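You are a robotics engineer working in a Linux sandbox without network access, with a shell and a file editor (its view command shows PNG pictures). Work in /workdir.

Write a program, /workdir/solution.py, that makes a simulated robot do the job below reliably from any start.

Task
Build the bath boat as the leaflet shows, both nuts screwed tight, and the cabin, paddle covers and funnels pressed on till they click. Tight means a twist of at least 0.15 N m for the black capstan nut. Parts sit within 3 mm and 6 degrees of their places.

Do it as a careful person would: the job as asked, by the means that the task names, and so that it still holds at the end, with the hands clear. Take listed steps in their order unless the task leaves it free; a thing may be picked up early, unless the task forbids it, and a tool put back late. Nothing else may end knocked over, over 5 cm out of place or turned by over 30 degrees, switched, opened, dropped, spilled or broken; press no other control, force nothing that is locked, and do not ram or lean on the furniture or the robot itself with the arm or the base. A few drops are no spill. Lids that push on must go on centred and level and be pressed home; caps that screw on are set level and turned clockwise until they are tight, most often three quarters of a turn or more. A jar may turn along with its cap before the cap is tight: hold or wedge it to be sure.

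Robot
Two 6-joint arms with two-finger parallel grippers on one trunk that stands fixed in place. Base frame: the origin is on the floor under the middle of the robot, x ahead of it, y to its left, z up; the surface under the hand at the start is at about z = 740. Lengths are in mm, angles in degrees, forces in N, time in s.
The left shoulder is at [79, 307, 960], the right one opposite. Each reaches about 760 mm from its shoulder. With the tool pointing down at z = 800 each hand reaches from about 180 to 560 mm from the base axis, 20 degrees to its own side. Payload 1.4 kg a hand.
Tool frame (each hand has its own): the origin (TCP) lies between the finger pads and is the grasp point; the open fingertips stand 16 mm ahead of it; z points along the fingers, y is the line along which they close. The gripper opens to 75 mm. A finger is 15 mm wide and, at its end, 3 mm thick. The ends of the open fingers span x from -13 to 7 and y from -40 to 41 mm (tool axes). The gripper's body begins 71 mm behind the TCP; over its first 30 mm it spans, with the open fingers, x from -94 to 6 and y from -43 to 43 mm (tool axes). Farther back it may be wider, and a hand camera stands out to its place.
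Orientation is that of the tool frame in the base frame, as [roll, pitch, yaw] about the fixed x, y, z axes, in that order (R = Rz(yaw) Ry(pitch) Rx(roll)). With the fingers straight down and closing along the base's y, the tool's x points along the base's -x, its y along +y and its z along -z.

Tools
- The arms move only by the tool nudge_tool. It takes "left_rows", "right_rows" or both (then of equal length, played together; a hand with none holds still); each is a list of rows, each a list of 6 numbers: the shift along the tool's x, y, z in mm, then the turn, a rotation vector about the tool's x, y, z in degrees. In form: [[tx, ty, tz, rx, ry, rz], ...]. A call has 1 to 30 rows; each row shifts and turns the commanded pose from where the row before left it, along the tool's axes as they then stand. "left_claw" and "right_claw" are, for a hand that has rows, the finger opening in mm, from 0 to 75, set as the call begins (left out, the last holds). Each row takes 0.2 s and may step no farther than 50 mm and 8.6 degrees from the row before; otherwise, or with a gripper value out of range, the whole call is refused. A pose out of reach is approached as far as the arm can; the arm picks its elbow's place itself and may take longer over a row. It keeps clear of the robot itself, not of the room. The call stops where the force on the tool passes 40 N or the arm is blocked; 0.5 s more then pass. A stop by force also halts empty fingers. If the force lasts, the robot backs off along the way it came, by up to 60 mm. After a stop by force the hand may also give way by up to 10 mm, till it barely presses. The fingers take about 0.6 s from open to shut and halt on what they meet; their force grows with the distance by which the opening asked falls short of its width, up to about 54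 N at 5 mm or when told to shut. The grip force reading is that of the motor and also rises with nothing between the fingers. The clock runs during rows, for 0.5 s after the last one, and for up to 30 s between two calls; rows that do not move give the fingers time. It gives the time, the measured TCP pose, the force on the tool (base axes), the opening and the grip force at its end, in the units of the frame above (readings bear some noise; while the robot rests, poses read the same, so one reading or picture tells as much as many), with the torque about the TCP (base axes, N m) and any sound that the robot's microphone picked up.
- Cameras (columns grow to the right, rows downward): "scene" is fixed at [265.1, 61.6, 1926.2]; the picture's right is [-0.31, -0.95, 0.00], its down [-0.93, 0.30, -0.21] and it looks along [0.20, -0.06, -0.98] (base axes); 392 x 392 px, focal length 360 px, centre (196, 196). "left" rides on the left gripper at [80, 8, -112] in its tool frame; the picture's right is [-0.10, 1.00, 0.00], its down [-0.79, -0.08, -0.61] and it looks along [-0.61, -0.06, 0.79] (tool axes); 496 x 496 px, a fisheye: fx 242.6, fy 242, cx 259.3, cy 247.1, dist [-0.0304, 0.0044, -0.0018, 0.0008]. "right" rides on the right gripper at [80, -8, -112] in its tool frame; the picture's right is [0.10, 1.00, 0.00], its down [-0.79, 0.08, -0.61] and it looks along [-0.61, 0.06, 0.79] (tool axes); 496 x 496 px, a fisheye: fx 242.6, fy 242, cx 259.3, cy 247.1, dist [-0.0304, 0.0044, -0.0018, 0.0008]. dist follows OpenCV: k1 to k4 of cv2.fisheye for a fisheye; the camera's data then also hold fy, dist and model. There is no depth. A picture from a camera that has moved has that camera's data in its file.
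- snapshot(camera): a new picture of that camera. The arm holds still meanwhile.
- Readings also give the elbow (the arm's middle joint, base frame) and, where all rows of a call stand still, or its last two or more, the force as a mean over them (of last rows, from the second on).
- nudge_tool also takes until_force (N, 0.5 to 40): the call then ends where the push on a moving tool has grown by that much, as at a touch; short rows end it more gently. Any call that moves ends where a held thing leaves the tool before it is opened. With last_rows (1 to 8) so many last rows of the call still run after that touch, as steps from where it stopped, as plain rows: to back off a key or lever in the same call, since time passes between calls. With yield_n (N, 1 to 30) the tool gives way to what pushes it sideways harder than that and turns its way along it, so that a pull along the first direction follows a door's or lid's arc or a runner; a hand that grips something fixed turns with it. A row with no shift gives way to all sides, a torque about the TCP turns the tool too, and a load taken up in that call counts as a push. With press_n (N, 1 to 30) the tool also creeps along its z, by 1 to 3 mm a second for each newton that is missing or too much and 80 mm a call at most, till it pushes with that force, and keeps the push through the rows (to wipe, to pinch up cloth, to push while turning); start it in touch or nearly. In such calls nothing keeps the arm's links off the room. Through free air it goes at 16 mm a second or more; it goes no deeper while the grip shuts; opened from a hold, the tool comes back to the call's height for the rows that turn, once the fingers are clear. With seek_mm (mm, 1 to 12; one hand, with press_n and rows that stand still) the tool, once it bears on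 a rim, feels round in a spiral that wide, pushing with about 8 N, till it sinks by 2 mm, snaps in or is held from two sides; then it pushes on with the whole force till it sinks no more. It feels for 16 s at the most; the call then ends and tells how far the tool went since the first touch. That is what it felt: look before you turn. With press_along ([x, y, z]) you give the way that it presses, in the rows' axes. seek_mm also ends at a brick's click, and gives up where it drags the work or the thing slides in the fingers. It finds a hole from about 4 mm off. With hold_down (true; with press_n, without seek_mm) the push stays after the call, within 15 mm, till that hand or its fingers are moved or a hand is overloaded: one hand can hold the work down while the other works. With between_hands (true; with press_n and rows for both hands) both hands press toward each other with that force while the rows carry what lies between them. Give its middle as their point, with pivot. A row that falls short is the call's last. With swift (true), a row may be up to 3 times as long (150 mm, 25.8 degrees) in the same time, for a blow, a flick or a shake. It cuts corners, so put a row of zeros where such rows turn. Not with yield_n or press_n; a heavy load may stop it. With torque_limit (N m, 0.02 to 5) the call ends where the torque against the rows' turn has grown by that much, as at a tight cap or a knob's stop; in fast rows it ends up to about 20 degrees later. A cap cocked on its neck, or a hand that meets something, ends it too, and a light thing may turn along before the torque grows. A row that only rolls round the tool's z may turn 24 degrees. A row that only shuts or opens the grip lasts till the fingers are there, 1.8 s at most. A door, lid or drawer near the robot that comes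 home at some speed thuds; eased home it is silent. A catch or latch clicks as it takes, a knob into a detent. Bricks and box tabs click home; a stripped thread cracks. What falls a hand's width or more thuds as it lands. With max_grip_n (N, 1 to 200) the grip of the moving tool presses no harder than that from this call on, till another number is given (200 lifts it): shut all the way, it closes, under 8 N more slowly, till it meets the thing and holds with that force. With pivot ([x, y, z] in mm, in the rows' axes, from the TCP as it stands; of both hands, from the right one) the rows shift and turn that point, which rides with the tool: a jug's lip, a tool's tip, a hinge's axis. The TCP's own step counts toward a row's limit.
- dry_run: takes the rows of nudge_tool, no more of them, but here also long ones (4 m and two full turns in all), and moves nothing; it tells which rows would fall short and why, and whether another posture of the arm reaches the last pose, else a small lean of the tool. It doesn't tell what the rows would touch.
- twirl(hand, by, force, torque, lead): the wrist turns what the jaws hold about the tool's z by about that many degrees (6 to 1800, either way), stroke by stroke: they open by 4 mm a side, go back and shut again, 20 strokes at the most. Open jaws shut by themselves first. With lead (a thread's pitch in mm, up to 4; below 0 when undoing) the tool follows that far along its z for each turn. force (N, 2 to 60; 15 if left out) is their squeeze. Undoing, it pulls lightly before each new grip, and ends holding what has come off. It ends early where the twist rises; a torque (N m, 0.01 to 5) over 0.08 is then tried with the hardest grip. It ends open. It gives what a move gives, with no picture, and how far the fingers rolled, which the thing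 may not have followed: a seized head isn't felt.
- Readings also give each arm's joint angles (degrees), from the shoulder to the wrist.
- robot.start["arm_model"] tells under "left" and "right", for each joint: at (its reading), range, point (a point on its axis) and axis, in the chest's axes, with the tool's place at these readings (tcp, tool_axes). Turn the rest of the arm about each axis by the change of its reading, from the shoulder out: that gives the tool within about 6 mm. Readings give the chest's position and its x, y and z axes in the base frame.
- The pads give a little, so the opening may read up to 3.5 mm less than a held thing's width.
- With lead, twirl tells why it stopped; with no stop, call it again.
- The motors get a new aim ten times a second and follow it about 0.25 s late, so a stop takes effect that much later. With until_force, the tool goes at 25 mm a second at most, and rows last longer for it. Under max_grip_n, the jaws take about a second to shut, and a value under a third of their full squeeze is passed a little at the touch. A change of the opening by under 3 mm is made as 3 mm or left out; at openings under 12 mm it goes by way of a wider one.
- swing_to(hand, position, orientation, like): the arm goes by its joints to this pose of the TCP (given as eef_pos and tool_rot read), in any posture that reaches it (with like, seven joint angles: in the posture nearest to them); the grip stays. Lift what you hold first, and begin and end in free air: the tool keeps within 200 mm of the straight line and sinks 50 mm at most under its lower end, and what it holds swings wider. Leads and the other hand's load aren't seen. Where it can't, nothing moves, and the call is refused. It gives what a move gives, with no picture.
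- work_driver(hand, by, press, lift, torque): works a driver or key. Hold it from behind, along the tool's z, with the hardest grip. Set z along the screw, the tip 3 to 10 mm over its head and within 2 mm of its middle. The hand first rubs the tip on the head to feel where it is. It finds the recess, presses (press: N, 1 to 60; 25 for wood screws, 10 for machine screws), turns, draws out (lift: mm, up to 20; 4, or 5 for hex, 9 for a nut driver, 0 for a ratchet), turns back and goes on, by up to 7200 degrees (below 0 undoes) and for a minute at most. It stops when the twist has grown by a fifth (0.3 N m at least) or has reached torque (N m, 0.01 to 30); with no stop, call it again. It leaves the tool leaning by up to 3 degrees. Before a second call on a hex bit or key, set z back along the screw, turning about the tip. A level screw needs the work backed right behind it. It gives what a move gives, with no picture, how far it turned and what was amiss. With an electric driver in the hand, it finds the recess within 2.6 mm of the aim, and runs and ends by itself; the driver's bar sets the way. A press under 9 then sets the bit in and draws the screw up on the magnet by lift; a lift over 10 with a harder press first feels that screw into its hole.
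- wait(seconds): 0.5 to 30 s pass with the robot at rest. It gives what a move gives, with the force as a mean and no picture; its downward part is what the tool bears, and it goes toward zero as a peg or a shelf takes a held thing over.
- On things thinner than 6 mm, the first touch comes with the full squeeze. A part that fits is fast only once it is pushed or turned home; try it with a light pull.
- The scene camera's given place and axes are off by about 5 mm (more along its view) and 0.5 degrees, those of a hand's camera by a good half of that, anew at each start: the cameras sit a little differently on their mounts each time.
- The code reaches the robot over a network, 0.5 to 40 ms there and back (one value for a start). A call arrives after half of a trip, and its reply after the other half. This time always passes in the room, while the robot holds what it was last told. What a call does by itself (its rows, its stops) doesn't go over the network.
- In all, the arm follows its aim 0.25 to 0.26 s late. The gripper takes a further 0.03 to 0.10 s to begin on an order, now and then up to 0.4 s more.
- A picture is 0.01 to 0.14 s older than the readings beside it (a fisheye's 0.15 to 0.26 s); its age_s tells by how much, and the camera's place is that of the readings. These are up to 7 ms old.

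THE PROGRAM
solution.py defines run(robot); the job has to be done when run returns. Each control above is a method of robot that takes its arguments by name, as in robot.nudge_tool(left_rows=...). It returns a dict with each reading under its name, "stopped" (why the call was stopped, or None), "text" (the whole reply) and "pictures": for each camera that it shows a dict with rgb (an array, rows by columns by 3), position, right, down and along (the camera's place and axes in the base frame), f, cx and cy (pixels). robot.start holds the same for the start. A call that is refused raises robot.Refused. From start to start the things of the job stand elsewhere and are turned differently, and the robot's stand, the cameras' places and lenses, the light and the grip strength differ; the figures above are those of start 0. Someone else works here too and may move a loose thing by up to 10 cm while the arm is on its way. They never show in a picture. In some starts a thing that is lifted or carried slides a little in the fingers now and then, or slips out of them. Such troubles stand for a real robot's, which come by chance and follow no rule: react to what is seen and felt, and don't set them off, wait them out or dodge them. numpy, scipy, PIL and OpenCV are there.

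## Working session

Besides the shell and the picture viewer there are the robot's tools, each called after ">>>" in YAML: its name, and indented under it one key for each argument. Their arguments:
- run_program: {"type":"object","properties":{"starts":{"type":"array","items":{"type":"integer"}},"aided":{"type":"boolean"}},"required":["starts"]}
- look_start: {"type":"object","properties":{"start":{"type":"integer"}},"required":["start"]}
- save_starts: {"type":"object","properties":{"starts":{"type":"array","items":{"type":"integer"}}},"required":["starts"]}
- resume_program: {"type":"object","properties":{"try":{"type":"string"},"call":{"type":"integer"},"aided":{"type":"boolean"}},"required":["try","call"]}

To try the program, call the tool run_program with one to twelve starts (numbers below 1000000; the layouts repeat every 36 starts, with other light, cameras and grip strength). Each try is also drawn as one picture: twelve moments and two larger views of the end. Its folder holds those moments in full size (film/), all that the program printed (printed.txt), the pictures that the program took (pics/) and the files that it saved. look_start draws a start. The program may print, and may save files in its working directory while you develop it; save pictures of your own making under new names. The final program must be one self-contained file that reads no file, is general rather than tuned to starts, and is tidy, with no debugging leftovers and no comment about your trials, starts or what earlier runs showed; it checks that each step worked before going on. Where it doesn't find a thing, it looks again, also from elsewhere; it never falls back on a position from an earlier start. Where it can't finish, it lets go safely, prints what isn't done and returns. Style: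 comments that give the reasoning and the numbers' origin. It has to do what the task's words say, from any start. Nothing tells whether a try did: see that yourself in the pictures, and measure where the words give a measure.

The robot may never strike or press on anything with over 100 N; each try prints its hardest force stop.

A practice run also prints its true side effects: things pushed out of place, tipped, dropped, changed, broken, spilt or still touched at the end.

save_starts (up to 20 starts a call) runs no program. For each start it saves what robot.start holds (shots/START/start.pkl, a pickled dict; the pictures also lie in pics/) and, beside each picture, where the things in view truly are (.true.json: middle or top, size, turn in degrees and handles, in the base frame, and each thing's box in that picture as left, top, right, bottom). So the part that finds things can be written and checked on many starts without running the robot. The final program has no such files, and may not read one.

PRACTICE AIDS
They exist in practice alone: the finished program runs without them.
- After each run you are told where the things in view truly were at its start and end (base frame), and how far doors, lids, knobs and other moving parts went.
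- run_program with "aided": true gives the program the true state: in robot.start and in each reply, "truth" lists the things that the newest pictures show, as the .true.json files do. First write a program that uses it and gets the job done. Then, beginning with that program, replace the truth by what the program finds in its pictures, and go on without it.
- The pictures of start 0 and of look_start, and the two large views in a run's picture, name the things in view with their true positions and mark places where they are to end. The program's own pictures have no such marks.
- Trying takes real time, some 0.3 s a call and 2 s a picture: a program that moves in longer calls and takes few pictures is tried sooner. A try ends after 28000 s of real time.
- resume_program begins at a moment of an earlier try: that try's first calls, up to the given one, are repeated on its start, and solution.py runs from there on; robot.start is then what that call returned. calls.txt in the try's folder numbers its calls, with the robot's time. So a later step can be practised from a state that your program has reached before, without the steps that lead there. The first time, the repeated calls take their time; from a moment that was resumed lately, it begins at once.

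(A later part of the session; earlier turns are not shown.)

>>> run_program:
  starts: [26,27,28,29,30,31,32,33,34,35]

```text
start 26: the program ran to its end; ended at 2007 s after 992 calls; force stops 0; side effects: none; picture: runs/046_start26/film.png
truly, at the start (base frame, mm): blue boat hull middle [567.0, 70.0, 770.0], turned -89.0 degrees; steel ballast bar middle [449.0, 189.0, 750.0], turned 145.0 degrees; orange paddle wheels middle [687.0, -174.0, 774.0], turned -104.0 degrees; yellow rudder middle [469.0, -40.0, 745.0], turned 88.0 degrees; brown boat deck middle [664.0, 164.0, 751.0], turned -86.0 degrees; teal cabin roof middle [435.0, 530.0, 748.0], turned 178.0 degrees; cream wheelhouse middle [546.0, -237.0, 754.0], turned -16.0 degrees; white mast middle [690.0, -262.0, 787.0], turned -104.0 degrees; life ring middle [605.0, 385.0, 745.0], turned -118.0 degrees; black capstan nut middle [496.0, 307.0, 749.0], turned -131.0 degrees; black capstan nut middle [443.0, 355.0, 749.0], turned -95.0 degrees; red paddle cover middle [396.0, 443.0, 749.0], turned 68.0 degrees; green paddle cover middle [363.0, 275.0, 749.0], turned 4.0 degrees; white boat cabin middle [424.0, 57.0, 760.0], turned -56.0 degrees; yellow boat funnel middle [549.0, -159.0, 751.0], turned -155.0 degrees; yellow boat funnel middle [483.0, -210.0, 751.0], turned -24.0 degrees
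truly, at the end (base frame, mm): blue boat hull middle [403.0, 43.0, 770.0], turned -92.0 degrees; orange paddle wheels middle [403.0, 35.0, 771.0], turned -93.0 degrees; yellow rudder middle [410.0, 190.0, 769.0], turned 88.0 degrees; brown boat deck middle [402.0, 26.0, 791.0], turned -92.0 degrees; teal cabin roof middle [403.0, 31.0, 828.0], turned -93.0 degrees; cream wheelhouse middle [401.0, -1.0, 839.0], turned 88.0 degrees; white mast middle [399.0, -86.0, 825.0], turned -146.0 degrees; life ring middle [407.0, 153.0, 791.0], turned -160.0 degrees; black capstan nut middle [400.0, -48.0, 795.0], turned -157.0 degrees; black capstan nut middle [406.0, 112.0, 795.0], turned 160.0 degrees; red paddle cover middle [444.0, 35.0, 795.0], turned -91.0 degrees; green paddle cover middle [362.0, 37.0, 795.0], turned -92.0 degrees; white boat cabin middle [403.0, 32.0, 812.0], turned -92.0 degrees; yellow boat funnel middle [404.0, 62.0, 846.0], turned 68.0 degrees; yellow boat funnel middle [403.0, 34.0, 846.0], turned -72.0 degrees
Setback: stopped in row 9 (left hand): the held thing left the tool; the commanded pose is now the measured one.
Setback: stopped in row 4 (right hand): the held thing left the tool; the commanded pose is now the measured one.
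The boat is built.

start 27: the program ran to its end; ended at 2042 s after 1040 calls; force stops 0; side effects: none; picture: runs/046_start27/film.png
truly, at the start (base frame, mm): blue boat hull middle [427.0, 96.0, 770.0], turned -93.0 degrees; steel ballast bar middle [330.0, -129.0, 750.0], turned 27.0 degrees; orange paddle wheels middle [498.0, -158.0, 774.0], turned -92.0 degrees; yellow rudder middle [270.0, -277.0, 745.0], turned 105.0 degrees; brown boat deck middle [561.0, 123.0, 751.0], turned -98.0 degrees; teal cabin roof middle [635.0, 348.0, 748.0], turned -127.0 degrees; cream wheelhouse middle [517.0, -324.0, 754.0], turned -40.0 degrees; white mast middle [520.0, -243.0, 787.0], turned -92.0 degrees; life ring middle [319.0, 105.0, 745.0], turned -77.0 degrees; black capstan nut middle [366.0, 325.0, 749.0], turned -46.0 degrees; black capstan nut middle [574.0, 445.0, 749.0], turned -43.0 degrees; red paddle cover middle [342.0, 619.0, 749.0], turned -64.0 degrees; green paddle cover middle [350.0, 421.0, 749.0], turned 67.0 degrees; white boat cabin middle [323.0, 2.0, 760.0], turned -96.0 degrees; yellow boat funnel middle [357.0, -221.0, 751.0], turned -166.0 degrees; yellow boat funnel middle [447.0, -328.0, 751.0], turned -4.0 degrees
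truly, at the end (base frame, mm): blue boat hull middle [398.0, 18.0, 770.0], turned -85.0 degrees; orange paddle wheels middle [398.0, 11.0, 771.0], turned -85.0 degrees; yellow rudder middle [384.0, 166.0, 769.0], turned 95.0 degrees; brown boat deck middle [399.0, 1.0, 791.0], turned -85.0 degrees; teal cabin roof middle [399.0, 7.0, 828.0], turned -83.0 degrees; cream wheelhouse middle [403.0, -25.0, 839.0], turned 96.0 degrees; white mast middle [410.0, -110.0, 825.0], turned 84.0 degrees; life ring middle [387.0, 126.0, 791.0], turned 140.0 degrees; black capstan nut middle [406.0, -73.0, 795.0], turned 102.0 degrees; black capstan nut middle [391.0, 86.0, 795.0], turned -83.0 degrees; red paddle cover middle [438.0, 15.0, 795.0], turned -85.0 degrees; green paddle cover middle [357.0, 8.0, 795.0], turned -85.0 degrees; white boat cabin middle [398.0, 7.0, 812.0], turned -85.0 degrees; yellow boat funnel middle [398.0, 9.0, 846.0], turned -75.0 degrees; yellow boat funnel middle [395.0, 37.0, 846.0], turned 80.0 degrees; wooden parts holder middle [497.0, -197.0, 758.0], turned -92.0 degrees
Setback: stopped in row 12 (left hand): the held thing left the tool; the commanded pose is now the measured one.
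Setback: something is in the way of the green cover.
The boat is built.

start 28: the program ran to its end; ended at 2100 s after 1082 calls; force stops 0; side effects: none; picture: runs/046_start28/film.png
truly, at the start (base frame, mm): blue boat hull middle [567.0, -88.0, 770.0], turned -100.0 degrees; steel ballast bar middle [445.0, -363.0, 750.0], turned 56.0 degrees; orange paddle wheels middle [559.0, -394.0, 774.0], turned -107.0 degrees; yellow rudder middle [411.0, -518.0, 745.0], turned 106.0 degrees; brown boat deck middle [660.0, -184.0, 751.0], turned -104.0 degrees; teal cabin roof middle [637.0, 146.0, 748.0], turned 24.0 degrees; cream wheelhouse middle [550.0, -307.0, 754.0], turned -76.0 degrees; white mast middle [559.0, -482.0, 787.0], turned -107.0 degrees; life ring middle [535.0, 287.0, 745.0], turned 27.0 degrees; black capstan nut middle [612.0, 271.0, 749.0], turned 44.0 degrees; black capstan nut middle [454.0, 82.0, 749.0], turned -102.0 degrees; red paddle cover middle [405.0, -56.0, 749.0], turned -172.0 degrees; green paddle cover middle [447.0, 7.0, 749.0], turned 168.0 degrees; white boat cabin middle [411.0, -196.0, 760.0], turned 127.0 degrees; yellow boat funnel middle [270.0, -474.0, 751.0], turned 148.0 degrees; yellow boat funnel middle [379.0, -390.0, 751.0], turned 168.0 degrees
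truly, at the end (base frame, mm): blue boat hull middle [429.0, 8.0, 770.0], turned -86.0 degrees; orange paddle wheels middle [429.0, 1.0, 771.0], turned -85.0 degrees; yellow rudder middle [418.0, 156.0, 769.0], turned 94.0 degrees; brown boat deck middle [430.0, -9.0, 791.0], turned -86.0 degrees; teal cabin roof middle [431.0, -3.0, 828.0], turned -84.0 degrees; cream wheelhouse middle [434.0, -35.0, 839.0], turned 96.0 degrees; white mast middle [439.0, -120.0, 825.0], turned -71.0 degrees; life ring middle [419.0, 118.0, 791.0], turned 124.0 degrees; black capstan nut middle [436.0, -83.0, 795.0], turned -147.0 degrees; black capstan nut middle [424.0, 77.0, 795.0], turned 141.0 degrees; red paddle cover middle [470.0, 5.0, 795.0], turned -86.0 degrees; green paddle cover middle [389.0, -2.0, 795.0], turned -85.0 degrees; white boat cabin middle [430.0, -3.0, 812.0], turned -86.0 degrees; yellow boat funnel middle [430.0, -1.0, 846.0], turned -47.0 degrees; yellow boat funnel middle [428.0, 27.0, 846.0], turned 68.0 degrees; wooden parts holder middle [549.0, -432.0, 758.0], turned -106.0 degrees
Setback: the green cover is not where it was.
Setback: the first funnel does not sit right.
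Setback: the life ring does not go on.
The boat is built.

start 29: the program ran to its end; ended at 2150 s after 1097 calls; force stops 0; side effects: none; picture: runs/046_start29/film.png
truly, at the start (base frame, mm): blue boat hull middle [397.0, 78.0, 770.0], turned -86.0 degrees; steel ballast bar middle [386.0, -135.0, 750.0], turned -141.0 degrees; orange paddle wheels middle [411.0, -213.0, 774.0], turned -83.0 degrees; yellow rudder middle [398.0, -430.0, 745.0], turned 13.0 degrees; brown boat deck middle [497.0, 7.0, 751.0], turned -86.0 degrees; teal cabin roof middle [425.0, 343.0, 748.0], turned 85.0 degrees; cream wheelhouse middle [541.0, -444.0, 754.0], turned -73.0 degrees; white mast middle [446.0, -294.0, 787.0], turned -83.0 degrees; life ring middle [240.0, 388.0, 745.0], turned -37.0 degrees; black capstan nut middle [173.0, 490.0, 749.0], turned -178.0 degrees; black capstan nut middle [348.0, 293.0, 749.0], turned -151.0 degrees; red paddle cover middle [231.0, 159.0, 749.0], turned 116.0 degrees; green paddle cover middle [291.0, 30.0, 749.0], turned 93.0 degrees; white boat cabin middle [264.0, -129.0, 760.0], turned -25.0 degrees; yellow boat funnel middle [188.0, -45.0, 751.0], turned -165.0 degrees; yellow boat funnel middle [604.0, -361.0, 751.0], turned 179.0 degrees
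truly, at the end (base frame, mm): blue boat hull middle [429.0, 21.0, 770.0], turned -89.0 degrees; orange paddle wheels middle [428.0, 13.0, 771.0], turned -88.0 degrees; yellow rudder middle [425.0, 169.0, 769.0], turned 91.0 degrees; brown boat deck middle [429.0, 3.0, 791.0], turned -89.0 degrees; teal cabin roof middle [430.0, 8.0, 828.0], turned -88.0 degrees; cream wheelhouse middle [431.0, -24.0, 839.0], turned 90.0 degrees; white mast middle [433.0, -109.0, 825.0], turned 28.0 degrees; life ring middle [427.0, 129.0, 791.0], turned -32.0 degrees; black capstan nut middle [427.0, 90.0, 795.0], turned -72.0 degrees; black capstan nut middle [431.0, -70.0, 795.0], turned 148.0 degrees; red paddle cover middle [470.0, 14.0, 795.0], turned -89.0 degrees; green paddle cover middle [389.0, 12.0, 795.0], turned -88.0 degrees; white boat cabin middle [429.0, 9.0, 812.0], turned -89.0 degrees; yellow boat funnel middle [429.0, 11.0, 846.0], turned -37.0 degrees; yellow boat funnel middle [429.0, 39.0, 846.0], turned 128.0 degrees; wooden parts holder middle [416.0, -251.0, 758.0], turned -83.0 degrees
Setback: stopped in row 6 (left hand): the held thing left the tool; the commanded pose is now the measured one.
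Setback: stopped in row 18 (right hand): the held thing left the tool; the commanded pose is now the measured one.
Setback: the arm fell short.
Setback: the mast does not sit right.
The boat is built.

start 30: the program ran to its end; ended at 310 s after 128 calls; force stops 0; side effects: none; picture: runs/046_start30/film.png
truly, at the start (base frame, mm): blue boat hull middle [365.0, 173.0, 770.0], turned -81.0 degrees; steel ballast bar middle [305.0, -169.0, 750.0], turned 92.0 degrees; orange paddle wheels middle [417.0, -62.0, 774.0], turned -84.0 degrees; yellow rudder middle [298.0, -74.0, 745.0], turned 123.0 degrees; brown boat deck middle [534.0, 120.0, 751.0], turned -71.0 degrees; teal cabin roof middle [473.0, 363.0, 748.0], turned -147.0 degrees; cream wheelhouse middle [321.0, -5.0, 754.0], turned -162.0 degrees; white mast middle [451.0, -144.0, 787.0], turned -84.0 degrees; life ring middle [214.0, 290.0, 745.0], turned -72.0 degrees; black capstan nut middle [344.0, 487.0, 749.0], turned 120.0 degrees; black capstan nut middle [392.0, 624.0, 749.0], turned -95.0 degrees; red paddle cover middle [161.0, 516.0, 749.0], turned -63.0 degrees; green paddle cover middle [248.0, 441.0, 749.0], turned 51.0 degrees; white boat cabin middle [251.0, 65.0, 760.0], turned 3.0 degrees; yellow boat funnel middle [260.0, 161.0, 751.0], turned 75.0 degrees; yellow boat funnel middle [385.0, -235.0, 751.0], turned 126.0 degrees
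truly, at the end (base frame, mm): blue boat hull middle [371.0, 121.0, 770.0], turned -103.0 degrees; steel ballast bar middle [305.0, -169.0, 750.0], turned 92.0 degrees; orange paddle wheels middle [417.0, -62.0, 774.0], turned -84.0 degrees; yellow rudder middle [298.0, -74.0, 745.0], turned 123.0 degrees; brown boat deck middle [534.0, 120.0, 751.0], turned -71.0 degrees; teal cabin roof middle [473.0, 363.0, 748.0], turned -147.0 degrees; cream wheelhouse middle [312.0, -248.0, 754.0], turned -150.0 degrees; white mast middle [451.0, -144.0, 787.0], turned -84.0 degrees; life ring middle [214.0, 290.0, 745.0], turned -72.0 degrees; black capstan nut middle [344.0, 487.0, 749.0], turned 120.0 degrees; black capstan nut middle [392.0, 624.0, 749.0], turned -95.0 degrees; red paddle cover middle [161.0, 516.0, 749.0], turned -63.0 degrees; green paddle cover middle [248.0, 441.0, 749.0], turned 51.0 degrees; white boat cabin middle [288.0, 556.0, 760.0], turned 29.0 degrees; yellow boat funnel middle [260.0, 161.0, 751.0], turned 75.0 degrees; yellow boat funnel middle [385.0, -235.0, 751.0], turned 126.0 degrees
Setback: no hand can bring the rudder to its place.
Setback: no hand can bring the rudder to its place.
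Setback: no hand can bring the rudder to its place.
Setback: no hand can bring the rudder to its place.
Setback: no hand can bring the rudder to its place.
Setback: no hand can bring the rudder to its place.
Setback: no hand can bring the rudder to its place.
Setback: no hand can bring the rudder to its place.
Setback: no hand can bring the rudder to its place.
Setback: no hand can bring the rudder to its place.
Setback: no hand can bring the rudder to its place.
Setback: no hand can bring the rudder to its place.
Setback: no hand can bring the rudder to its place.
Setback: no hand can bring the rudder to its place.
Setback: no hand can bring the rudder to its place.
Setback: no hand can bring the rudder to its place.
Stopped: no hand can bring the rudder to its place.
Not done: rudder, wheels, ballast bar, deck, first nut, second nut, cabin, green cover, red cover, roof, first funnel, second funnel, wheelhouse, life ring, mast.

start 31: the program ran to its end; ended at 2069 s after 1080 calls; force stops 0; side effects: none; picture: runs/046_start31/film.png
truly, at the start (base frame, mm): blue boat hull middle [464.0, -62.0, 770.0], turned -101.0 degrees; steel ballast bar middle [195.0, -505.0, 750.0], turned 58.0 degrees; orange paddle wheels middle [438.0, -389.0, 774.0], turned -110.0 degrees; yellow rudder middle [265.0, -513.0, 745.0], turned -49.0 degrees; brown boat deck middle [569.0, -89.0, 751.0], turned -96.0 degrees; teal cabin roof middle [493.0, 325.0, 748.0], turned 0.0 degrees; cream wheelhouse middle [507.0, -279.0, 754.0], turned 79.0 degrees; white mast middle [433.0, -477.0, 787.0], turned -110.0 degrees; life ring middle [396.0, 113.0, 745.0], turned -136.0 degrees; black capstan nut middle [269.0, 15.0, 749.0], turned 174.0 degrees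; black capstan nut middle [342.0, 295.0, 749.0], turned 30.0 degrees; red paddle cover middle [314.0, 191.0, 749.0], turned 98.0 degrees; green paddle cover middle [401.0, 208.0, 749.0], turned -169.0 degrees; white boat cabin middle [361.0, 7.0, 760.0], turned -71.0 degrees; yellow boat funnel middle [288.0, -193.0, 751.0], turned -170.0 degrees; yellow boat funnel middle [284.0, -448.0, 751.0], turned 4.0 degrees
truly, at the end (base frame, mm): blue boat hull middle [399.0, -7.0, 770.0], turned -92.0 degrees; orange paddle wheels middle [399.0, -15.0, 771.0], turned -92.0 degrees; yellow rudder middle [404.0, 141.0, 769.0], turned 88.0 degrees; brown boat deck middle [398.0, -25.0, 791.0], turned -92.0 degrees; teal cabin roof middle [399.0, -20.0, 828.0], turned -92.0 degrees; cream wheelhouse middle [398.0, -52.0, 839.0], turned 178.0 degrees; white mast middle [395.0, -137.0, 825.0], turned -162.0 degrees; life ring middle [404.0, 103.0, 791.0], turned 63.0 degrees; black capstan nut middle [401.0, 62.0, 795.0], turned 138.0 degrees; black capstan nut middle [397.0, -98.0, 795.0], turned -45.0 degrees; red paddle cover middle [439.0, -16.0, 795.0], turned -92.0 degrees; green paddle cover middle [358.0, -14.0, 795.0], turned -92.0 degrees; white boat cabin middle [398.0, -19.0, 812.0], turned -92.0 degrees; yellow boat funnel middle [399.0, 11.0, 846.0], turned -71.0 degrees; yellow boat funnel middle [399.0, -17.0, 846.0], turned -74.0 degrees; wooden parts holder middle [423.0, -426.0, 758.0], turned -111.0 degrees
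Setback: the ballast bar does not sit right.
Setback: the deck is not where it was.
Setback: the second funnel does not click.
The boat is built.

start 32: the program ran to its end; ended at 2760 s after 1319 calls; force stops 0; side effects: none; picture: runs/046_start32/film.png
truly, at the start (base frame, mm): blue boat hull middle [517.0, 132.0, 770.0], turned -75.0 degrees; steel ballast bar middle [413.0, -215.0, 750.0], turned -6.0 degrees; orange paddle wheels middle [527.0, -179.0, 774.0], turned -78.0 degrees; yellow rudder middle [347.0, -120.0, 745.0], turned 151.0 degrees; brown boat deck middle [618.0, 179.0, 751.0], turned -79.0 degrees; teal cabin roof middle [406.0, 569.0, 748.0], turned 113.0 degrees; cream wheelhouse middle [404.0, -57.0, 754.0], turned -61.0 degrees; white mast middle [569.0, -256.0, 787.0], turned -78.0 degrees; life ring middle [277.0, 262.0, 745.0], turned -60.0 degrees; black capstan nut middle [495.0, 374.0, 749.0], turned -131.0 degrees; black capstan nut middle [334.0, 354.0, 749.0], turned 33.0 degrees; red paddle cover middle [426.0, 376.0, 749.0], turned -79.0 degrees; green paddle cover middle [332.0, 169.0, 749.0], turned 89.0 degrees; white boat cabin middle [776.0, -187.0, 760.0], turned 97.0 degrees; yellow boat funnel middle [412.0, 29.0, 751.0], turned -86.0 degrees; yellow boat funnel middle [686.0, -32.0, 751.0], turned 175.0 degrees
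truly, at the end (base frame, mm): blue boat hull middle [423.0, 17.0, 770.0], turned -80.0 degrees; orange paddle wheels middle [423.0, 9.0, 771.0], turned -80.0 degrees; yellow rudder middle [398.0, 163.0, 769.0], turned 100.0 degrees; brown boat deck middle [426.0, 0.0, 791.0], turned -80.0 degrees; teal cabin roof middle [426.0, 4.0, 828.0], turned -80.0 degrees; cream wheelhouse middle [431.0, -27.0, 839.0], turned 9.0 degrees; white mast middle [445.0, -110.0, 825.0], turned -55.0 degrees; life ring middle [406.0, 125.0, 791.0], turned 70.0 degrees; black capstan nut middle [412.0, 85.0, 795.0], turned 59.0 degrees; black capstan nut middle [439.0, -73.0, 795.0], turned 166.0 degrees; red paddle cover middle [464.0, 17.0, 795.0], turned -80.0 degrees; green paddle cover middle [384.0, 3.0, 795.0], turned -80.0 degrees; white boat cabin middle [425.0, 6.0, 812.0], turned -80.0 degrees; yellow boat funnel middle [424.0, 8.0, 846.0], turned -71.0 degrees; yellow boat funnel middle [420.0, 36.0, 846.0], turned -8.0 degrees; wooden parts holder middle [532.0, -219.0, 758.0], turned -72.0 degrees
Setback: the rudder gets no nearer to its place.
Setback: the rudder gets no nearer to its place.
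Setback: a finger has come down on top of the second nut.
Setback: the fingers missed the cabin.
The boat is built.

start 33: the program ran to its end; ended at 2047 s after 960 calls; force stops 0; side effects: none; picture: runs/046_start33/film.png
truly, at the start (base frame, mm): blue boat hull middle [379.0, 44.0, 770.0], turned 91.0 degrees; steel ballast bar middle [366.0, -182.0, 750.0], turned 64.0 degrees; orange paddle wheels middle [542.0, -183.0, 774.0], turned -88.0 degrees; yellow rudder middle [426.0, -263.0, 745.0], turned 177.0 degrees; brown boat deck middle [528.0, 111.0, 751.0], turned 90.0 degrees; teal cabin roof middle [533.0, 436.0, 748.0], turned 67.0 degrees; cream wheelhouse middle [706.0, -119.0, 754.0], turned -41.0 degrees; white mast middle [570.0, -267.0, 787.0], turned -88.0 degrees; life ring middle [339.0, 377.0, 745.0], turned 68.0 degrees; black capstan nut middle [494.0, 297.0, 749.0], turned -10.0 degrees; black capstan nut middle [285.0, 114.0, 749.0], turned 137.0 degrees; red paddle cover middle [276.0, 506.0, 749.0], turned -167.0 degrees; green paddle cover middle [366.0, 302.0, 749.0], turned -33.0 degrees; white boat cabin middle [312.0, -333.0, 760.0], turned 176.0 degrees; yellow boat funnel middle [283.0, 23.0, 751.0], turned -54.0 degrees; yellow boat funnel middle [256.0, -124.0, 751.0], turned 27.0 degrees
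truly, at the end (base frame, mm): blue boat hull middle [402.0, -11.0, 770.0], turned 99.0 degrees; orange paddle wheels middle [401.0, -3.0, 771.0], turned -80.0 degrees; yellow rudder middle [427.0, -157.0, 769.0], turned 99.0 degrees; brown boat deck middle [399.0, 6.0, 791.0], turned 99.0 degrees; teal cabin roof middle [400.0, 1.0, 828.0], turned 99.0 degrees; cream wheelhouse middle [395.0, 33.0, 839.0], turned 9.0 degrees; white mast middle [380.0, 117.0, 825.0], turned -81.0 degrees; life ring middle [419.0, -118.0, 791.0], turned 88.0 degrees; black capstan nut middle [387.0, 79.0, 795.0], turned -130.0 degrees; black capstan nut middle [413.0, -79.0, 795.0], turned -23.0 degrees; red paddle cover middle [360.0, -11.0, 795.0], turned 99.0 degrees; green paddle cover middle [441.0, 3.0, 795.0], turned 100.0 degrees; white boat cabin middle [400.0, 0.0, 812.0], turned 99.0 degrees; yellow boat funnel middle [400.0, -2.0, 846.0], turned 83.0 degrees; yellow boat funnel middle [405.0, -30.0, 846.0], turned -68.0 degrees; wooden parts holder middle [542.0, -223.0, 758.0], turned -89.0 degrees
Setback: the second funnel is not where it was.
Setback: a finger has come down on top of the second funnel.
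The boat is built.

start 34: the program ran to its end; ended at 2025 s after 989 calls; force stops 0; side effects: none; picture: runs/046_start34/film.png
truly, at the start (base frame, mm): blue boat hull middle [458.0, 111.0, 770.0], turned -79.0 degrees; steel ballast bar middle [284.0, 37.0, 750.0], turned -82.0 degrees; orange paddle wheels middle [614.0, -116.0, 774.0], turned -51.0 degrees; yellow rudder middle [502.0, -294.0, 745.0], turned 105.0 degrees; brown boat deck middle [539.0, 270.0, 751.0], turned 104.0 degrees; teal cabin roof middle [244.0, 587.0, 748.0], turned 154.0 degrees; cream wheelhouse middle [407.0, -212.0, 754.0], turned -86.0 degrees; white mast middle [687.0, -166.0, 787.0], turned -51.0 degrees; life ring middle [220.0, 362.0, 745.0], turned -68.0 degrees; black capstan nut middle [592.0, 463.0, 749.0], turned 69.0 degrees; black capstan nut middle [347.0, 53.0, 749.0], turned -2.0 degrees; red paddle cover middle [340.0, 484.0, 749.0], turned -141.0 degrees; green paddle cover middle [298.0, 215.0, 749.0], turned -3.0 degrees; white boat cabin middle [323.0, -55.0, 760.0], turned -14.0 degrees; yellow boat funnel middle [474.0, -200.0, 751.0], turned -34.0 degrees; yellow boat funnel middle [469.0, -111.0, 751.0], turned 114.0 degrees
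truly, at the end (base frame, mm): blue boat hull middle [396.0, -4.0, 770.0], turned -92.0 degrees; orange paddle wheels middle [394.0, -12.0, 771.0], turned 87.0 degrees; yellow rudder middle [401.0, 144.0, 769.0], turned 88.0 degrees; brown boat deck middle [394.0, -21.0, 791.0], turned -92.0 degrees; teal cabin roof middle [394.0, -17.0, 828.0], turned -93.0 degrees; cream wheelhouse middle [393.0, -49.0, 839.0], turned -2.0 degrees; white mast middle [390.0, -133.0, 825.0], turned -113.0 degrees; life ring middle [401.0, 104.0, 791.0], turned 10.0 degrees; black capstan nut middle [399.0, 65.0, 795.0], turned 83.0 degrees; black capstan nut middle [392.0, -95.0, 795.0], turned -39.0 degrees; red paddle cover middle [436.0, -13.0, 795.0], turned -92.0 degrees; green paddle cover middle [354.0, -10.0, 795.0], turned -93.0 degrees; white boat cabin middle [395.0, -15.0, 812.0], turned -92.0 degrees; yellow boat funnel middle [395.0, -13.0, 846.0], turned -73.0 degrees; yellow boat funnel middle [396.0, 15.0, 846.0], turned -72.0 degrees
Setback: the cabin is not where it was.
Setback: the cabin lies the other way round.
The boat is built.

start 35: the program ran to its end; ended at 2038 s after 1051 calls; force stops 0; side effects: none; picture: runs/046_start35/film.png
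truly, at the start (base frame, mm): blue boat hull middle [486.0, 34.0, 770.0], turned -85.0 degrees; steel ballast bar middle [384.0, -342.0, 750.0], turned -58.0 degrees; orange paddle wheels middle [671.0, -176.0, 774.0], turned -82.0 degrees; yellow rudder middle [582.0, -311.0, 745.0], turned -139.0 degrees; brown boat deck middle [608.0, 90.0, 751.0], turned -77.0 degrees; teal cabin roof middle [462.0, 300.0, 748.0], turned -49.0 degrees; cream wheelhouse middle [677.0, -96.0, 754.0], turned 123.0 degrees; white mast middle [707.0, -256.0, 787.0], turned -82.0 degrees; life ring middle [624.0, 478.0, 745.0], turned 173.0 degrees; black capstan nut middle [422.0, -58.0, 749.0], turned -100.0 degrees; black capstan nut middle [452.0, 419.0, 749.0], turned 152.0 degrees; red paddle cover middle [311.0, 185.0, 749.0], turned -119.0 degrees; green paddle cover middle [351.0, 117.0, 749.0], turned 8.0 degrees; white boat cabin middle [443.0, -214.0, 760.0], turned -106.0 degrees; yellow boat funnel middle [329.0, -46.0, 751.0], turned -159.0 degrees; yellow boat funnel middle [477.0, -333.0, 751.0], turned -94.0 degrees
truly, at the end (base frame, mm): blue boat hull middle [415.0, 21.0, 770.0], turned -91.0 degrees; orange paddle wheels middle [416.0, 13.0, 771.0], turned -90.0 degrees; yellow rudder middle [417.0, 170.0, 769.0], turned 89.0 degrees; brown boat deck middle [415.0, 4.0, 791.0], turned -90.0 degrees; teal cabin roof middle [416.0, 9.0, 828.0], turned -90.0 degrees; cream wheelhouse middle [417.0, -22.0, 839.0], turned 180.0 degrees; white mast middle [415.0, -108.0, 825.0], turned -122.0 degrees; life ring middle [418.0, 132.0, 791.0], turned 62.0 degrees; black capstan nut middle [414.0, -70.0, 795.0], turned 50.0 degrees; black capstan nut middle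 [416.0, 90.0, 795.0], turned -88.0 degrees; red paddle cover middle [456.0, 14.0, 795.0], turned -90.0 degrees; green paddle cover middle [375.0, 15.0, 795.0], turned -91.0 degrees; white boat cabin middle [416.0, 10.0, 812.0], turned -91.0 degrees; yellow boat funnel middle [416.0, 40.0, 846.0], turned 77.0 degrees; yellow boat funnel middle [416.0, 12.0, 846.0], turned -72.0 degrees
Setback: the second nut is not where it was.
Setback: the fingers missed the wheels.
Setback: the ballast bar does not sit right.
The boat is built.
```

```bash
cd /workdir; cp solution.py tmp/solution_046.py; ls runs/046_start30 | head; ls runs/046_start30/pics | wc -l; cat src/h_plan.py
```

```text
calls.txt
film
film.png
pics
printed.txt
solution.py
92
from g_motion import *

# ------------------------------------------------------------------ planning

BACK_OFF = 50.0    # the hand comes and goes along its fingers over this length
REGRASP = 3.0      # the cost of taking a part once more; a lean of 45 degrees costs 1


class Grips:
    """All the ways to hold a thing: the tool's poses in the thing's frame, the pinches, and what each costs."""

    def __init__(self, thing):
        rows, shape = [], thing.shape
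        # Where the pinch lies on the pads: how far behind their tips, how far aside, and the cost of that.
        seats = [(8, 0, 0), (5, 0, 0.3), (2.5, 0, 0.8)]
        if (shape.high - shape.low).min() < 12:   # on a flat thing, leaning fingers only get a corner down to it
            seats += [(2.5, 3.5, 1.2), (2.5, -3.5, 1.2)]
        approach = frame(None, np.outer(np.arange(-1, 30, 2.5), -UP))

        def fits(T, opening):
            return (shape.material(fingers_at(T @ approach, opening).reshape(-1, 3)) == UNKNOWN).all()
        for middle, axis, width, cost in thing.pinches:
            closing, first = np.eye(3)[axis], -np.eye(3)[0 if axis == 2 else 2]
            signs = (1, -1) if thing.folds == 1 or axis == 2 or any(middle[:2]) else (1,)   # symmetry gives the rest
            angles = (0,) if axis == 2 and not thing.folds else range(0, 360, 5 if thing.name == 'rudder' else 10)
            for sign, angle, (depth, aside, extra) in product(signs, angles, seats):
                along = rot(angle * closing) @ first
                T = frame(np.c_[np.cross(sign * closing, along), sign * closing, along], middle) @ shift(aside, 0, depth - 16)
                body = np.abs(apply(T, BODY_POINTS) - shape.middle) - (shape.high - shape.low) / 2
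                if body.max(1).min() > 10 and fits(T, width + 2):
                    rows.append((T, middle, width, width + (16 if fits(T, width + 20) else 10), cost + extra))
        self.poses, self.middles, self.widths, self.openings, self.costs = (np.array(column) for column in zip(*rows))


def hold_costs(arm, relief, T, opening):
    """What it costs to work at each of a stack of tool poses: infinite where it can't be done."""
    cost, opening = np.full(len(T), np.inf), np.minimum(opening + np.zeros(len(T)), 75)
    lean = np.arccos(np.clip(-T[:, 2, 2], -1, 1)) / RAD
    tips = T[:, 2, 3] + 16 * T[:, 2, 2] - 6 * np.abs(T[:, 2, 0]) - (opening / 2 + 3) * np.abs(T[:, 2, 1])
    k = np.flatnonzero((lean < np.where(opening > 0, 55, 63)) & (tips > TABLE_Z + 0.8))
    back = T[k] @ shift(z=-BACK_OFF)
    joints = arm.joints_for(np.stack([T[k], back, raised(T[k], 45)]))
    margin = arm.margin(joints).min(0)
    k, back, margin = k[margin > 3], back[margin > 3], margin[margin > 3]
    free = relief.admits(arm, T[k]) & relief.admits(arm, back)
    k, back, margin = k[free], back[free], margin[free]
    points = np.concatenate([fingers_at(pose, opening[k]) for pose in (T[k], (T[k] + back) / 2, back)], axis=1)
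    sight = unit(T[k, :3, :3] @ (arm.mount[:3, 3] - [0, 0, 16]))[:, 2]   # the steeper the view, the better it aims
    cost[k] = ((lean[k] / 45) ** 2 + 2 * np.maximum(1 - margin / 20, 0) ** 2 + 2 * (1 - sight) ** 2
               + 0.6 * (relief.over(points, 6) < 0.8) + np.where(relief.over(points, 2) < 0.8, np.inf, 0))
    cost[k] += 0.7 * (relief.over(apply(T[k], np.linspace((18, 0, 0), arm.mount[:3, 3], 20)), 6) < 0)   # the view is blocked
    # Within 200 mm of the trunk the robot often refuses a pose.
    cost[k] += (np.maximum(210 - np.minimum(apply(back, BODY_POINTS)[..., 0].min(1), T[k, 0, 3] - 20), 0) / 30) ** 2
    for F in arm.failed:   # within 40 mm and 25 degrees
        cost += 2 * ((np.linalg.norm(T[:, :3, 3] - F[:3, 3], axis=1) < 40) & ((T[:, :3, :3] * F[:3, :3]).sum((1, 2)) > 2.81))
    return cost


def stop_costs(arm, relief, thing, grips, poses, play=14):
    """For each pose of a thing and each grip: the cost at the best of the poses that look the same, and which that is."""
    T = (poses[:, None] @ thing.symmetries)[:, :, None] @ grips.poses
    opening = np.broadcast_to(grips.widths + play, T.shape[:3]).ravel()
    cost = hold_costs(arm, relief, T.reshape(-1, 4, 4), opening).reshape(T.shape[:3])
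    return cost.min(1), cost.argmin(1)


class Table:
    """What is known of the table: the room that the hands may use, and the ground that parts may be laid on."""

    def __init__(self, world, pictures):
        self.world = world
        things = [thing for thing in world.things if thing.T is not None]
        corners = np.vstack([apply(thing.T, thing.shape.corners) for thing in things if thing.name != 'leaflet'])
        # The walls look like the table, so they aren't seen. No part lies nearer to one than 95 mm.
        self.room = grown(convex_region(np.vstack([corners] + [arm.shoulder for arm in world.arms])), 80) > 0
        i, j = np.mgrid[2:GRID[0]:4, 2:GRID[1]:4]
        points = np.stack([CORNER[0] + CELL * i, CORNER[1] + CELL * j, 0 * i + TABLE_Z], -1).reshape(-1, 3)
        votes, count = np.zeros((2, len(points)))
        for picture in pictures:
            P = apply(inv(picture.T), points)
            pixels, distance = picture.project(P), np.linalg.norm(P, axis=1)
            k = np.flatnonzero(picture.shows(pixels) & (distance < 600))
            k = k[~np.isfinite(cast_scene(world.bodies(picture), unit(P[k]))[0])]
            lit = picture.sample(pixels[k], picture.raw).mean(-1) > 0.72 * picture.table.mean()   # the floor is darker
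            votes[k] += lit * picture.sample(pixels[k], picture.likeness(TABLE)) / distance[k] ** 2
            count[k] += 1 / distance[k] ** 2
        bare, other = (np.kron(x.reshape(i.shape), np.ones((4, 4))) > 0 for x in (votes > 0.5 * count, votes < 0.5 * count))
        covered = grown((Relief(things, self.room).height > TABLE_Z).astype(np.uint8), 24) > 0
        ground = bare | (convex_region(corners) > 0) & (covered | ~other)
        ground = cv2.morphologyEx(ground.astype(np.uint8), cv2.MORPH_CLOSE, np.ones((13, 13)))
        self.ground = (ground > 0) & (depth_in(self.room) > 40)
        self.reserved = np.zeros(GRID, bool)   # where the boat is to be built

    def relief(self, *without):
        return Relief([thing for thing in self.world.things
                       if thing.T is not None and not thing.holder and thing not in without], self.room)

    def stages(self, thing, relief, fineness):
        """Poses in which a thing can be laid down, at roomy places within easy reach."""
        space = depth_in(self.ground & ~self.reserved & (relief.height <= TABLE_Z))
        turned = np.array([turn(z=yaw) @ rest for rest in thing.rests + thing.tumbles * thing.tumbled for yaw in
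                           np.arange(0, 360 if thing.folds or rest[2, 2] < 0.99 else 1, 15 if thing.shape.radius > 100 else 30 / fineness)])
        outlines = apply(turned, thing.shape.skeleton)[..., :2]
        i, j = np.nonzero(space[::6, ::6] > 20)
        places = CORNER + 6 * CELL * np.c_[i, j]
        gaps = np.array([space[cells(place + outlines)].min(1) for place in places]).reshape(len(places), len(turned))
        far = np.array([np.linalg.norm(places - arm.shoulder[:2], axis=1) for arm in self.world.arms])
        cost = (np.abs(far.min(0) - 370) + 0.3 * far.max(0)) / 100 - np.minimum(gaps, 45).mean(1) / 15
        chosen, poses = [], []
        for k in np.argsort(cost):
            apart = (np.linalg.norm(places[chosen] - places[k], axis=1) > 55 / fineness).all()
            if apart and gaps[k].max() > 12 and len(chosen) < 22 * fineness ** 2.5:
                chosen.append(k)
                poses += list(shift(*places[k], TABLE_Z) @ turned[gaps[k] > 12])
        return np.array(poses).reshape(-1, 4, 4)

    def touches(self, arm, spot, most_lean):
        """Poses in which the lowest corner of the shut fingertips touches a spot."""
        lean, side, roll = np.mgrid[-15:most_lean + 1:5, -15:16:5, -105:106:15].reshape(3, -1)
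        R = about(2, heading(spot - arm.shoulder)) @ about(1, 180 - lean) @ about(0, side) @ about(2, roll)
        corner = np.clip(-8 * R[:, 2], -1, 1) * [6, 2.7, 16]
        return frame(R, spot - (R * corner[:, None]).sum(-1))

    def drag(self, things, options):
        """The cheapest way to slide things by a touch on their top: the arm, the touch in the first one's frame, and the way.

        Each option is a spot to touch, with ways that it may go and what these cost.
        """
        before, after, best = self.relief(), self.relief(*things), (np.inf,)
        axle = things[0].axle()
        for arm, (spot, ways, costs) in product([arm for arm in self.world.arms if not arm.held], options):
            T = self.touches(arm, np.r_[spot[:2], max(spot[2], before.grown[2][cells(spot)])], 60)
            first = hold_costs(arm, before, raised(T, 6), 0)
            # What can roll stays under the fingertips only if their edge lies level across it, and it goes lengthwise.
            first += 4 * np.abs(T[:, :3, 0] @ axle) + 40 * np.abs(T[:, 2, 0]) * axle.any()
            T, first = T[np.argsort(first)[:60]], np.sort(first)[:60]
            for way, cost in zip(ways, costs):
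                total = cost + first + hold_costs(arm, after, shift(*way) @ raised(T, 6), 0)
                total += np.linalg.norm(np.cross(way, axle)) / 2
                if total.min() < best[0]:
                    best = total.min(), arm, inv(things[0].T) @ T[np.argmin(total)], way
        if np.isinf(best[0]):
            raise Setback(f'no hand gets at the {things[0].name}')
        return best[1:]

    def tow(self, thing):
        """How to slide a thing that no hand can take towards a roomy place 400 mm from a shoulder; a long one, in short moves."""
        spot = apply(thing.T, thing.pinches[0][0]) if thing.folds else thing.middle()
        if not thing.folds and not thing.axle().any():   # the fingertips bridge its hole
            spot[2] = apply(thing.T, thing.shape.corners)[:, 2].max()
        outline = spot + np.vstack((apply(thing.T, thing.shape.skeleton) - spot) @ about(2, [-15, 0, 15]))   # it may turn on the way
        space, ground = depth_in(self.relief(thing).height <= TABLE_Z), depth_in(self.ground)
        ways = np.array([length * about(2, angle)[:, 0] for angle in range(0, 360, 10) for length in (50, 80, 110, 140)])
        gaps = np.array([space[cells(outline + k * ways[:, None])].min(1) for k in np.linspace(0.2, 1, 12)])
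        far = np.min([np.linalg.norm((spot + ways - arm.shoulder)[:, :2], axis=1) for arm in self.world.arms], axis=0)
        costs = (8 * (gaps < 5).mean(0) + np.abs(far - 400) / 25 - np.minimum(gaps[-1], 40) / 20
                 + np.maximum(20 - ground[cells(spot + ways)], 0) + np.linalg.norm(ways, axis=1) * thing.shape.radius / 2500)
        return self.drag([thing], [(spot, ways, costs)])

    def haul(self, boat, berth, give):
        """How to slide the boat back towards its berth: by a bare spot of the deck, at the end that is farther off."""
        spots = [(x, y, 0) for x in (-110, 95) for y in (-20, 0, 20)]
        here = apply(boat[0].T, spots)
        ways = (apply(berth, spots) - here)[:, None] * [[1, 1, 0], [0.5, 0.5, 0]]
        ways += give * unit(ways)
        return self.drag(boat, list(zip(here, ways, -np.linalg.norm(ways, axis=2) / 8)))

    def hanging_costs(self, rudder, hulls, fixed):
        """What it costs to hang the rudder, for a stack of poses of the hull.

        It lies flat and has to be stood up, so the hand leans abeam by 50 degrees; and it needs room on the table to take it so.
        """
        middle, _, width, _ = rudder.pinches[0]
        grip = SimpleNamespace(poses=(shift(*middle) @ turn(z=-90) @ turn(y=130) @ shift(z=-13.5))[None], widths=np.array([width]))
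        now, then = self.relief(rudder), Relief([thing for thing in fixed if thing.T is not None], self.room)
        stages = self.stages(rudder, now, 2)
        return np.min([stop_costs(arm, then, rudder, grip, hulls @ SLOTS[0].T, 8)[0][:, 0]
                       + 25 * np.isinf(stop_costs(arm, now, rudder, grip, stages)[0]).all() for arm in self.world.arms], axis=0)

    def berth(self, hull, rudder, fixed):
        """Where to build the boat, and what lies in the way there.

        The nuts need an upright hand, which reaches about 460 mm from its shoulder; leaning, it reaches 600 with ease.
        """
        others = [thing for thing in self.world.things if thing is not hull and thing.T is not None]
        distances = [depth_in(Relief([thing], self.room).height <= TABLE_Z) for thing in others]
        support = depth_in(self.ground)
        x, y = np.mgrid[-184:151:8, -32:33:8].reshape(2, -1)
        body = np.c_[x, y, 0 * x][(np.abs(y) < np.interp(x, [-151, -150, 85, 150], [9, 37, 37, 2]))]
        envelope = np.vstack([body] + [(x, y, 0) for x in (-40, -25, -10, 5, 20) for y in (-56, -44, 44, 56)])
        x, y, yaw, bow = np.mgrid[370:501:8, -108:109:12, -30:31:6, -90:91:180].reshape(4, -1)
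        T = np.concatenate([hull.T[None], frame(about(2, bow + yaw), np.c_[x, y, 0 * x + TABLE_Z])])
        moved, turned_round = np.arange(len(T)) > 0, T[:, 1, 0] * hull.T[1, 0] < 0
        points = apply(T, [(x, 0, 0) for x in (*POSTS, -10, -166, 112)])[..., :2]
        left, right = (np.linalg.norm(points - arm.shoulder[:2], axis=2) for arm in self.world.arms)

        def excess(value, limit, scale):
            return (np.maximum(value - limit, 0) / scale) ** 2
        cost = (excess(np.minimum(left, right)[:, :2], 405, 22).sum(1) + excess(np.maximum(left, right)[:, 2], 440, 70)
                + excess(right[:, 3:], 560, 50).sum(1) + excess(-points[..., 0].min(1), -330, 25) + 2.0 * moved
                + excess(-points[:, 2, 0], -392, 10) + excess(-points[:, 3, 0], -375, 12)
                + excess(-support[cells(apply(T, body))].min(1), -22, 6) * moved
                + np.clip(self.hanging_costs(rudder, T, fixed), 4, 150) + 20 * turned_round)
        gaps = np.array([distance[cells(apply(T, envelope))].min(1) for distance in distances])
        blocking = gaps < np.where(moved, 20, 10)
        cost += np.array([200 if thing in fixed else 1.5 for thing in others]) @ blocking
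        best = np.argmin(cost)
        print('   berth', cost[best].round(1))   # dbg
        self.reserved = grown(convex_region(apply(T[best], envelope)), 24) > 0
        return T[best] if best else None, [thing for thing, blocks in zip(others, blocking[:, best]) if blocks and thing not in fixed]


class Route:
    """The cheapest way for a thing to its goal, with either arm, laying it down and taking it anew where that pays.

    Without a goal, any free place on the table will do.
    """

    def __init__(self, table, thing, grips, goal=None):
        self.thing, self.grips, self.goal = thing, grips, goal
        self.arms, self.relief = table.world.arms, table.relief(thing)
        self.stages, self.onward = np.zeros((0, 4, 4)), np.zeros(0)
        # The cost that remains once an arm holds the thing by a grip
        self.remaining = np.array([self.goal_costs(arm, grips)[0] for arm in self.arms])
        for fineness, enough in ((1, -1 if thing.holder else REGRASP + 1.5), (2, 30)):
            if (self.best_stop() if thing.holder else self.first_hold()).cost < enough:
                break
            self.stages = table.stages(thing, self.relief, fineness)
            cost = np.array([self.stage_costs(arm, grips, self.stages)[0] for arm in self.arms])   # by arm, stage and grip
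            for _ in range(3):
                self.onward = (cost + (grips.costs + self.remaining)[:, None]).min((0, 2)) + REGRASP
                self.onward = self.onward if goal is not None else np.zeros(len(self.stages))
                self.remaining = np.minimum(self.remaining, (cost + self.onward[:, None]).min(1, initial=np.inf))
        if not thing.holder and np.isinf(self.onward).all() and np.isinf(self.first_hold().cost):
            raise OutOfReach(f'no hand can bring the {thing.name} to its place')

    def goal_costs(self, arm, grips):
        if self.goal is None:
            return np.full((2, len(grips.poses)), np.inf)
        cost, symmetry = stop_costs(arm, self.relief, self.thing, grips, self.goal[None], 8)
        return 1.5 * cost[0] + grips.costs, symmetry[0]

    def stage_costs(self, arm, grips, stages):
        parts = [stop_costs(arm, self.relief, self.thing, grips, poses) for poses in
                 np.array_split(stages, 1 + len(stages) * len(self.thing.symmetries) * len(grips.poses) // 4000)]
        return [np.concatenate(column) for column in zip(*parts)]

    def first_hold(self):
        """The cheapest way to take the thing where it lies.

        At the edge of the reach the hand can't choose its heading, so a small thing may be taken askew;
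        one that would roll away if it were towed, even corner to corner.
        """
        thing, best = self.thing, SimpleNamespace(cost=np.inf)
        most = 72 if thing.axle().any() else 36 if thing.shape.radius < 60 else 0
        for skew in sorted(range(-most, most + 1, 12), key=abs):
            if best.cost < (3 + abs(skew) / 8 if abs(skew) <= 36 else np.inf):
                break
            T = shift(*thing.middle()) @ turn(z=skew) @ shift(*-thing.middle()) @ thing.T
            for arm, remaining in zip(self.arms, self.remaining):
                cost, symmetry = stop_costs(arm, self.relief, thing, self.grips, T[None], 14 + abs(skew) / 3)
                total = cost[0] + self.grips.costs + remaining + (3 + abs(skew) / 8 if skew else 0)
                k = np.argmin(total)
                if total[k] < best.cost:
                    S = thing.symmetries[symmetry[0, k]]
                    best = SimpleNamespace(cost=total[k], arm=arm, pose=S @ self.grips.poses[k], skew=skew,
                                           middle=apply(S, self.grips.middles[k]), width=self.grips.widths[k],
                                           opening=self.grips.openings[k] + abs(skew) / 3, failures=0)
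        return best

    def best_stop(self):
        """For the thing as it is held now: the pose to bring it to, and the symmetry if that is its goal."""
        thing, arm, best = self.thing, self.thing.holder, SimpleNamespace(cost=np.inf)
        slip = twist_to(arm.planned.pose, inv(thing.T))
        slip *= (np.abs(slip) > [3, 3, 3, 6, 6, 6]).any()   # the plan's margins allow for less
        grip = SimpleNamespace(poses=twisted(arm.planned.pose, slip)[None], widths=np.array([arm.planned.width]), costs=0)
        (cost,), (k,) = self.goal_costs(arm, grip)
        if cost < best.cost:
            symmetry = thing.symmetries[k]
            best = SimpleNamespace(cost=cost + 2 * arm.planned.failures, pose=self.goal @ symmetry, symmetry=symmetry)
        middles = apply(self.stages, [thing.shape.middle])[:, 0]
        for tilt in (0, 12, 25, 40, 60) if len(self.stages) else ():   # what can't be laid flat is let down on a corner
            tilts = np.array([turn(*axis) for axis in tilt * about(2, range(0, 360 if tilt else 1, 45))[..., 0]])
            poses = np.concatenate(frame(None, middles) @ tilts[:, None] @ frame(None, -middles) @ self.stages)
            poses[:, 2, 3] += TABLE_Z - apply(poses, thing.shape.corners)[..., 2].min(1)
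            costs, symmetries = (column[:, 0] for column in self.stage_costs(arm, grip, poses))
            costs += np.tile(np.minimum(self.onward, 40), len(tilts)) + tilt / 2
            k = np.argmin(costs)
            if costs[k] < best.cost:
                best = SimpleNamespace(cost=costs[k], pose=poses[k] @ thing.symmetries[symmetries[k]], symmetry=None)
            if np.isfinite(costs[k]) or best.cost < 12:
                break
        return best
```

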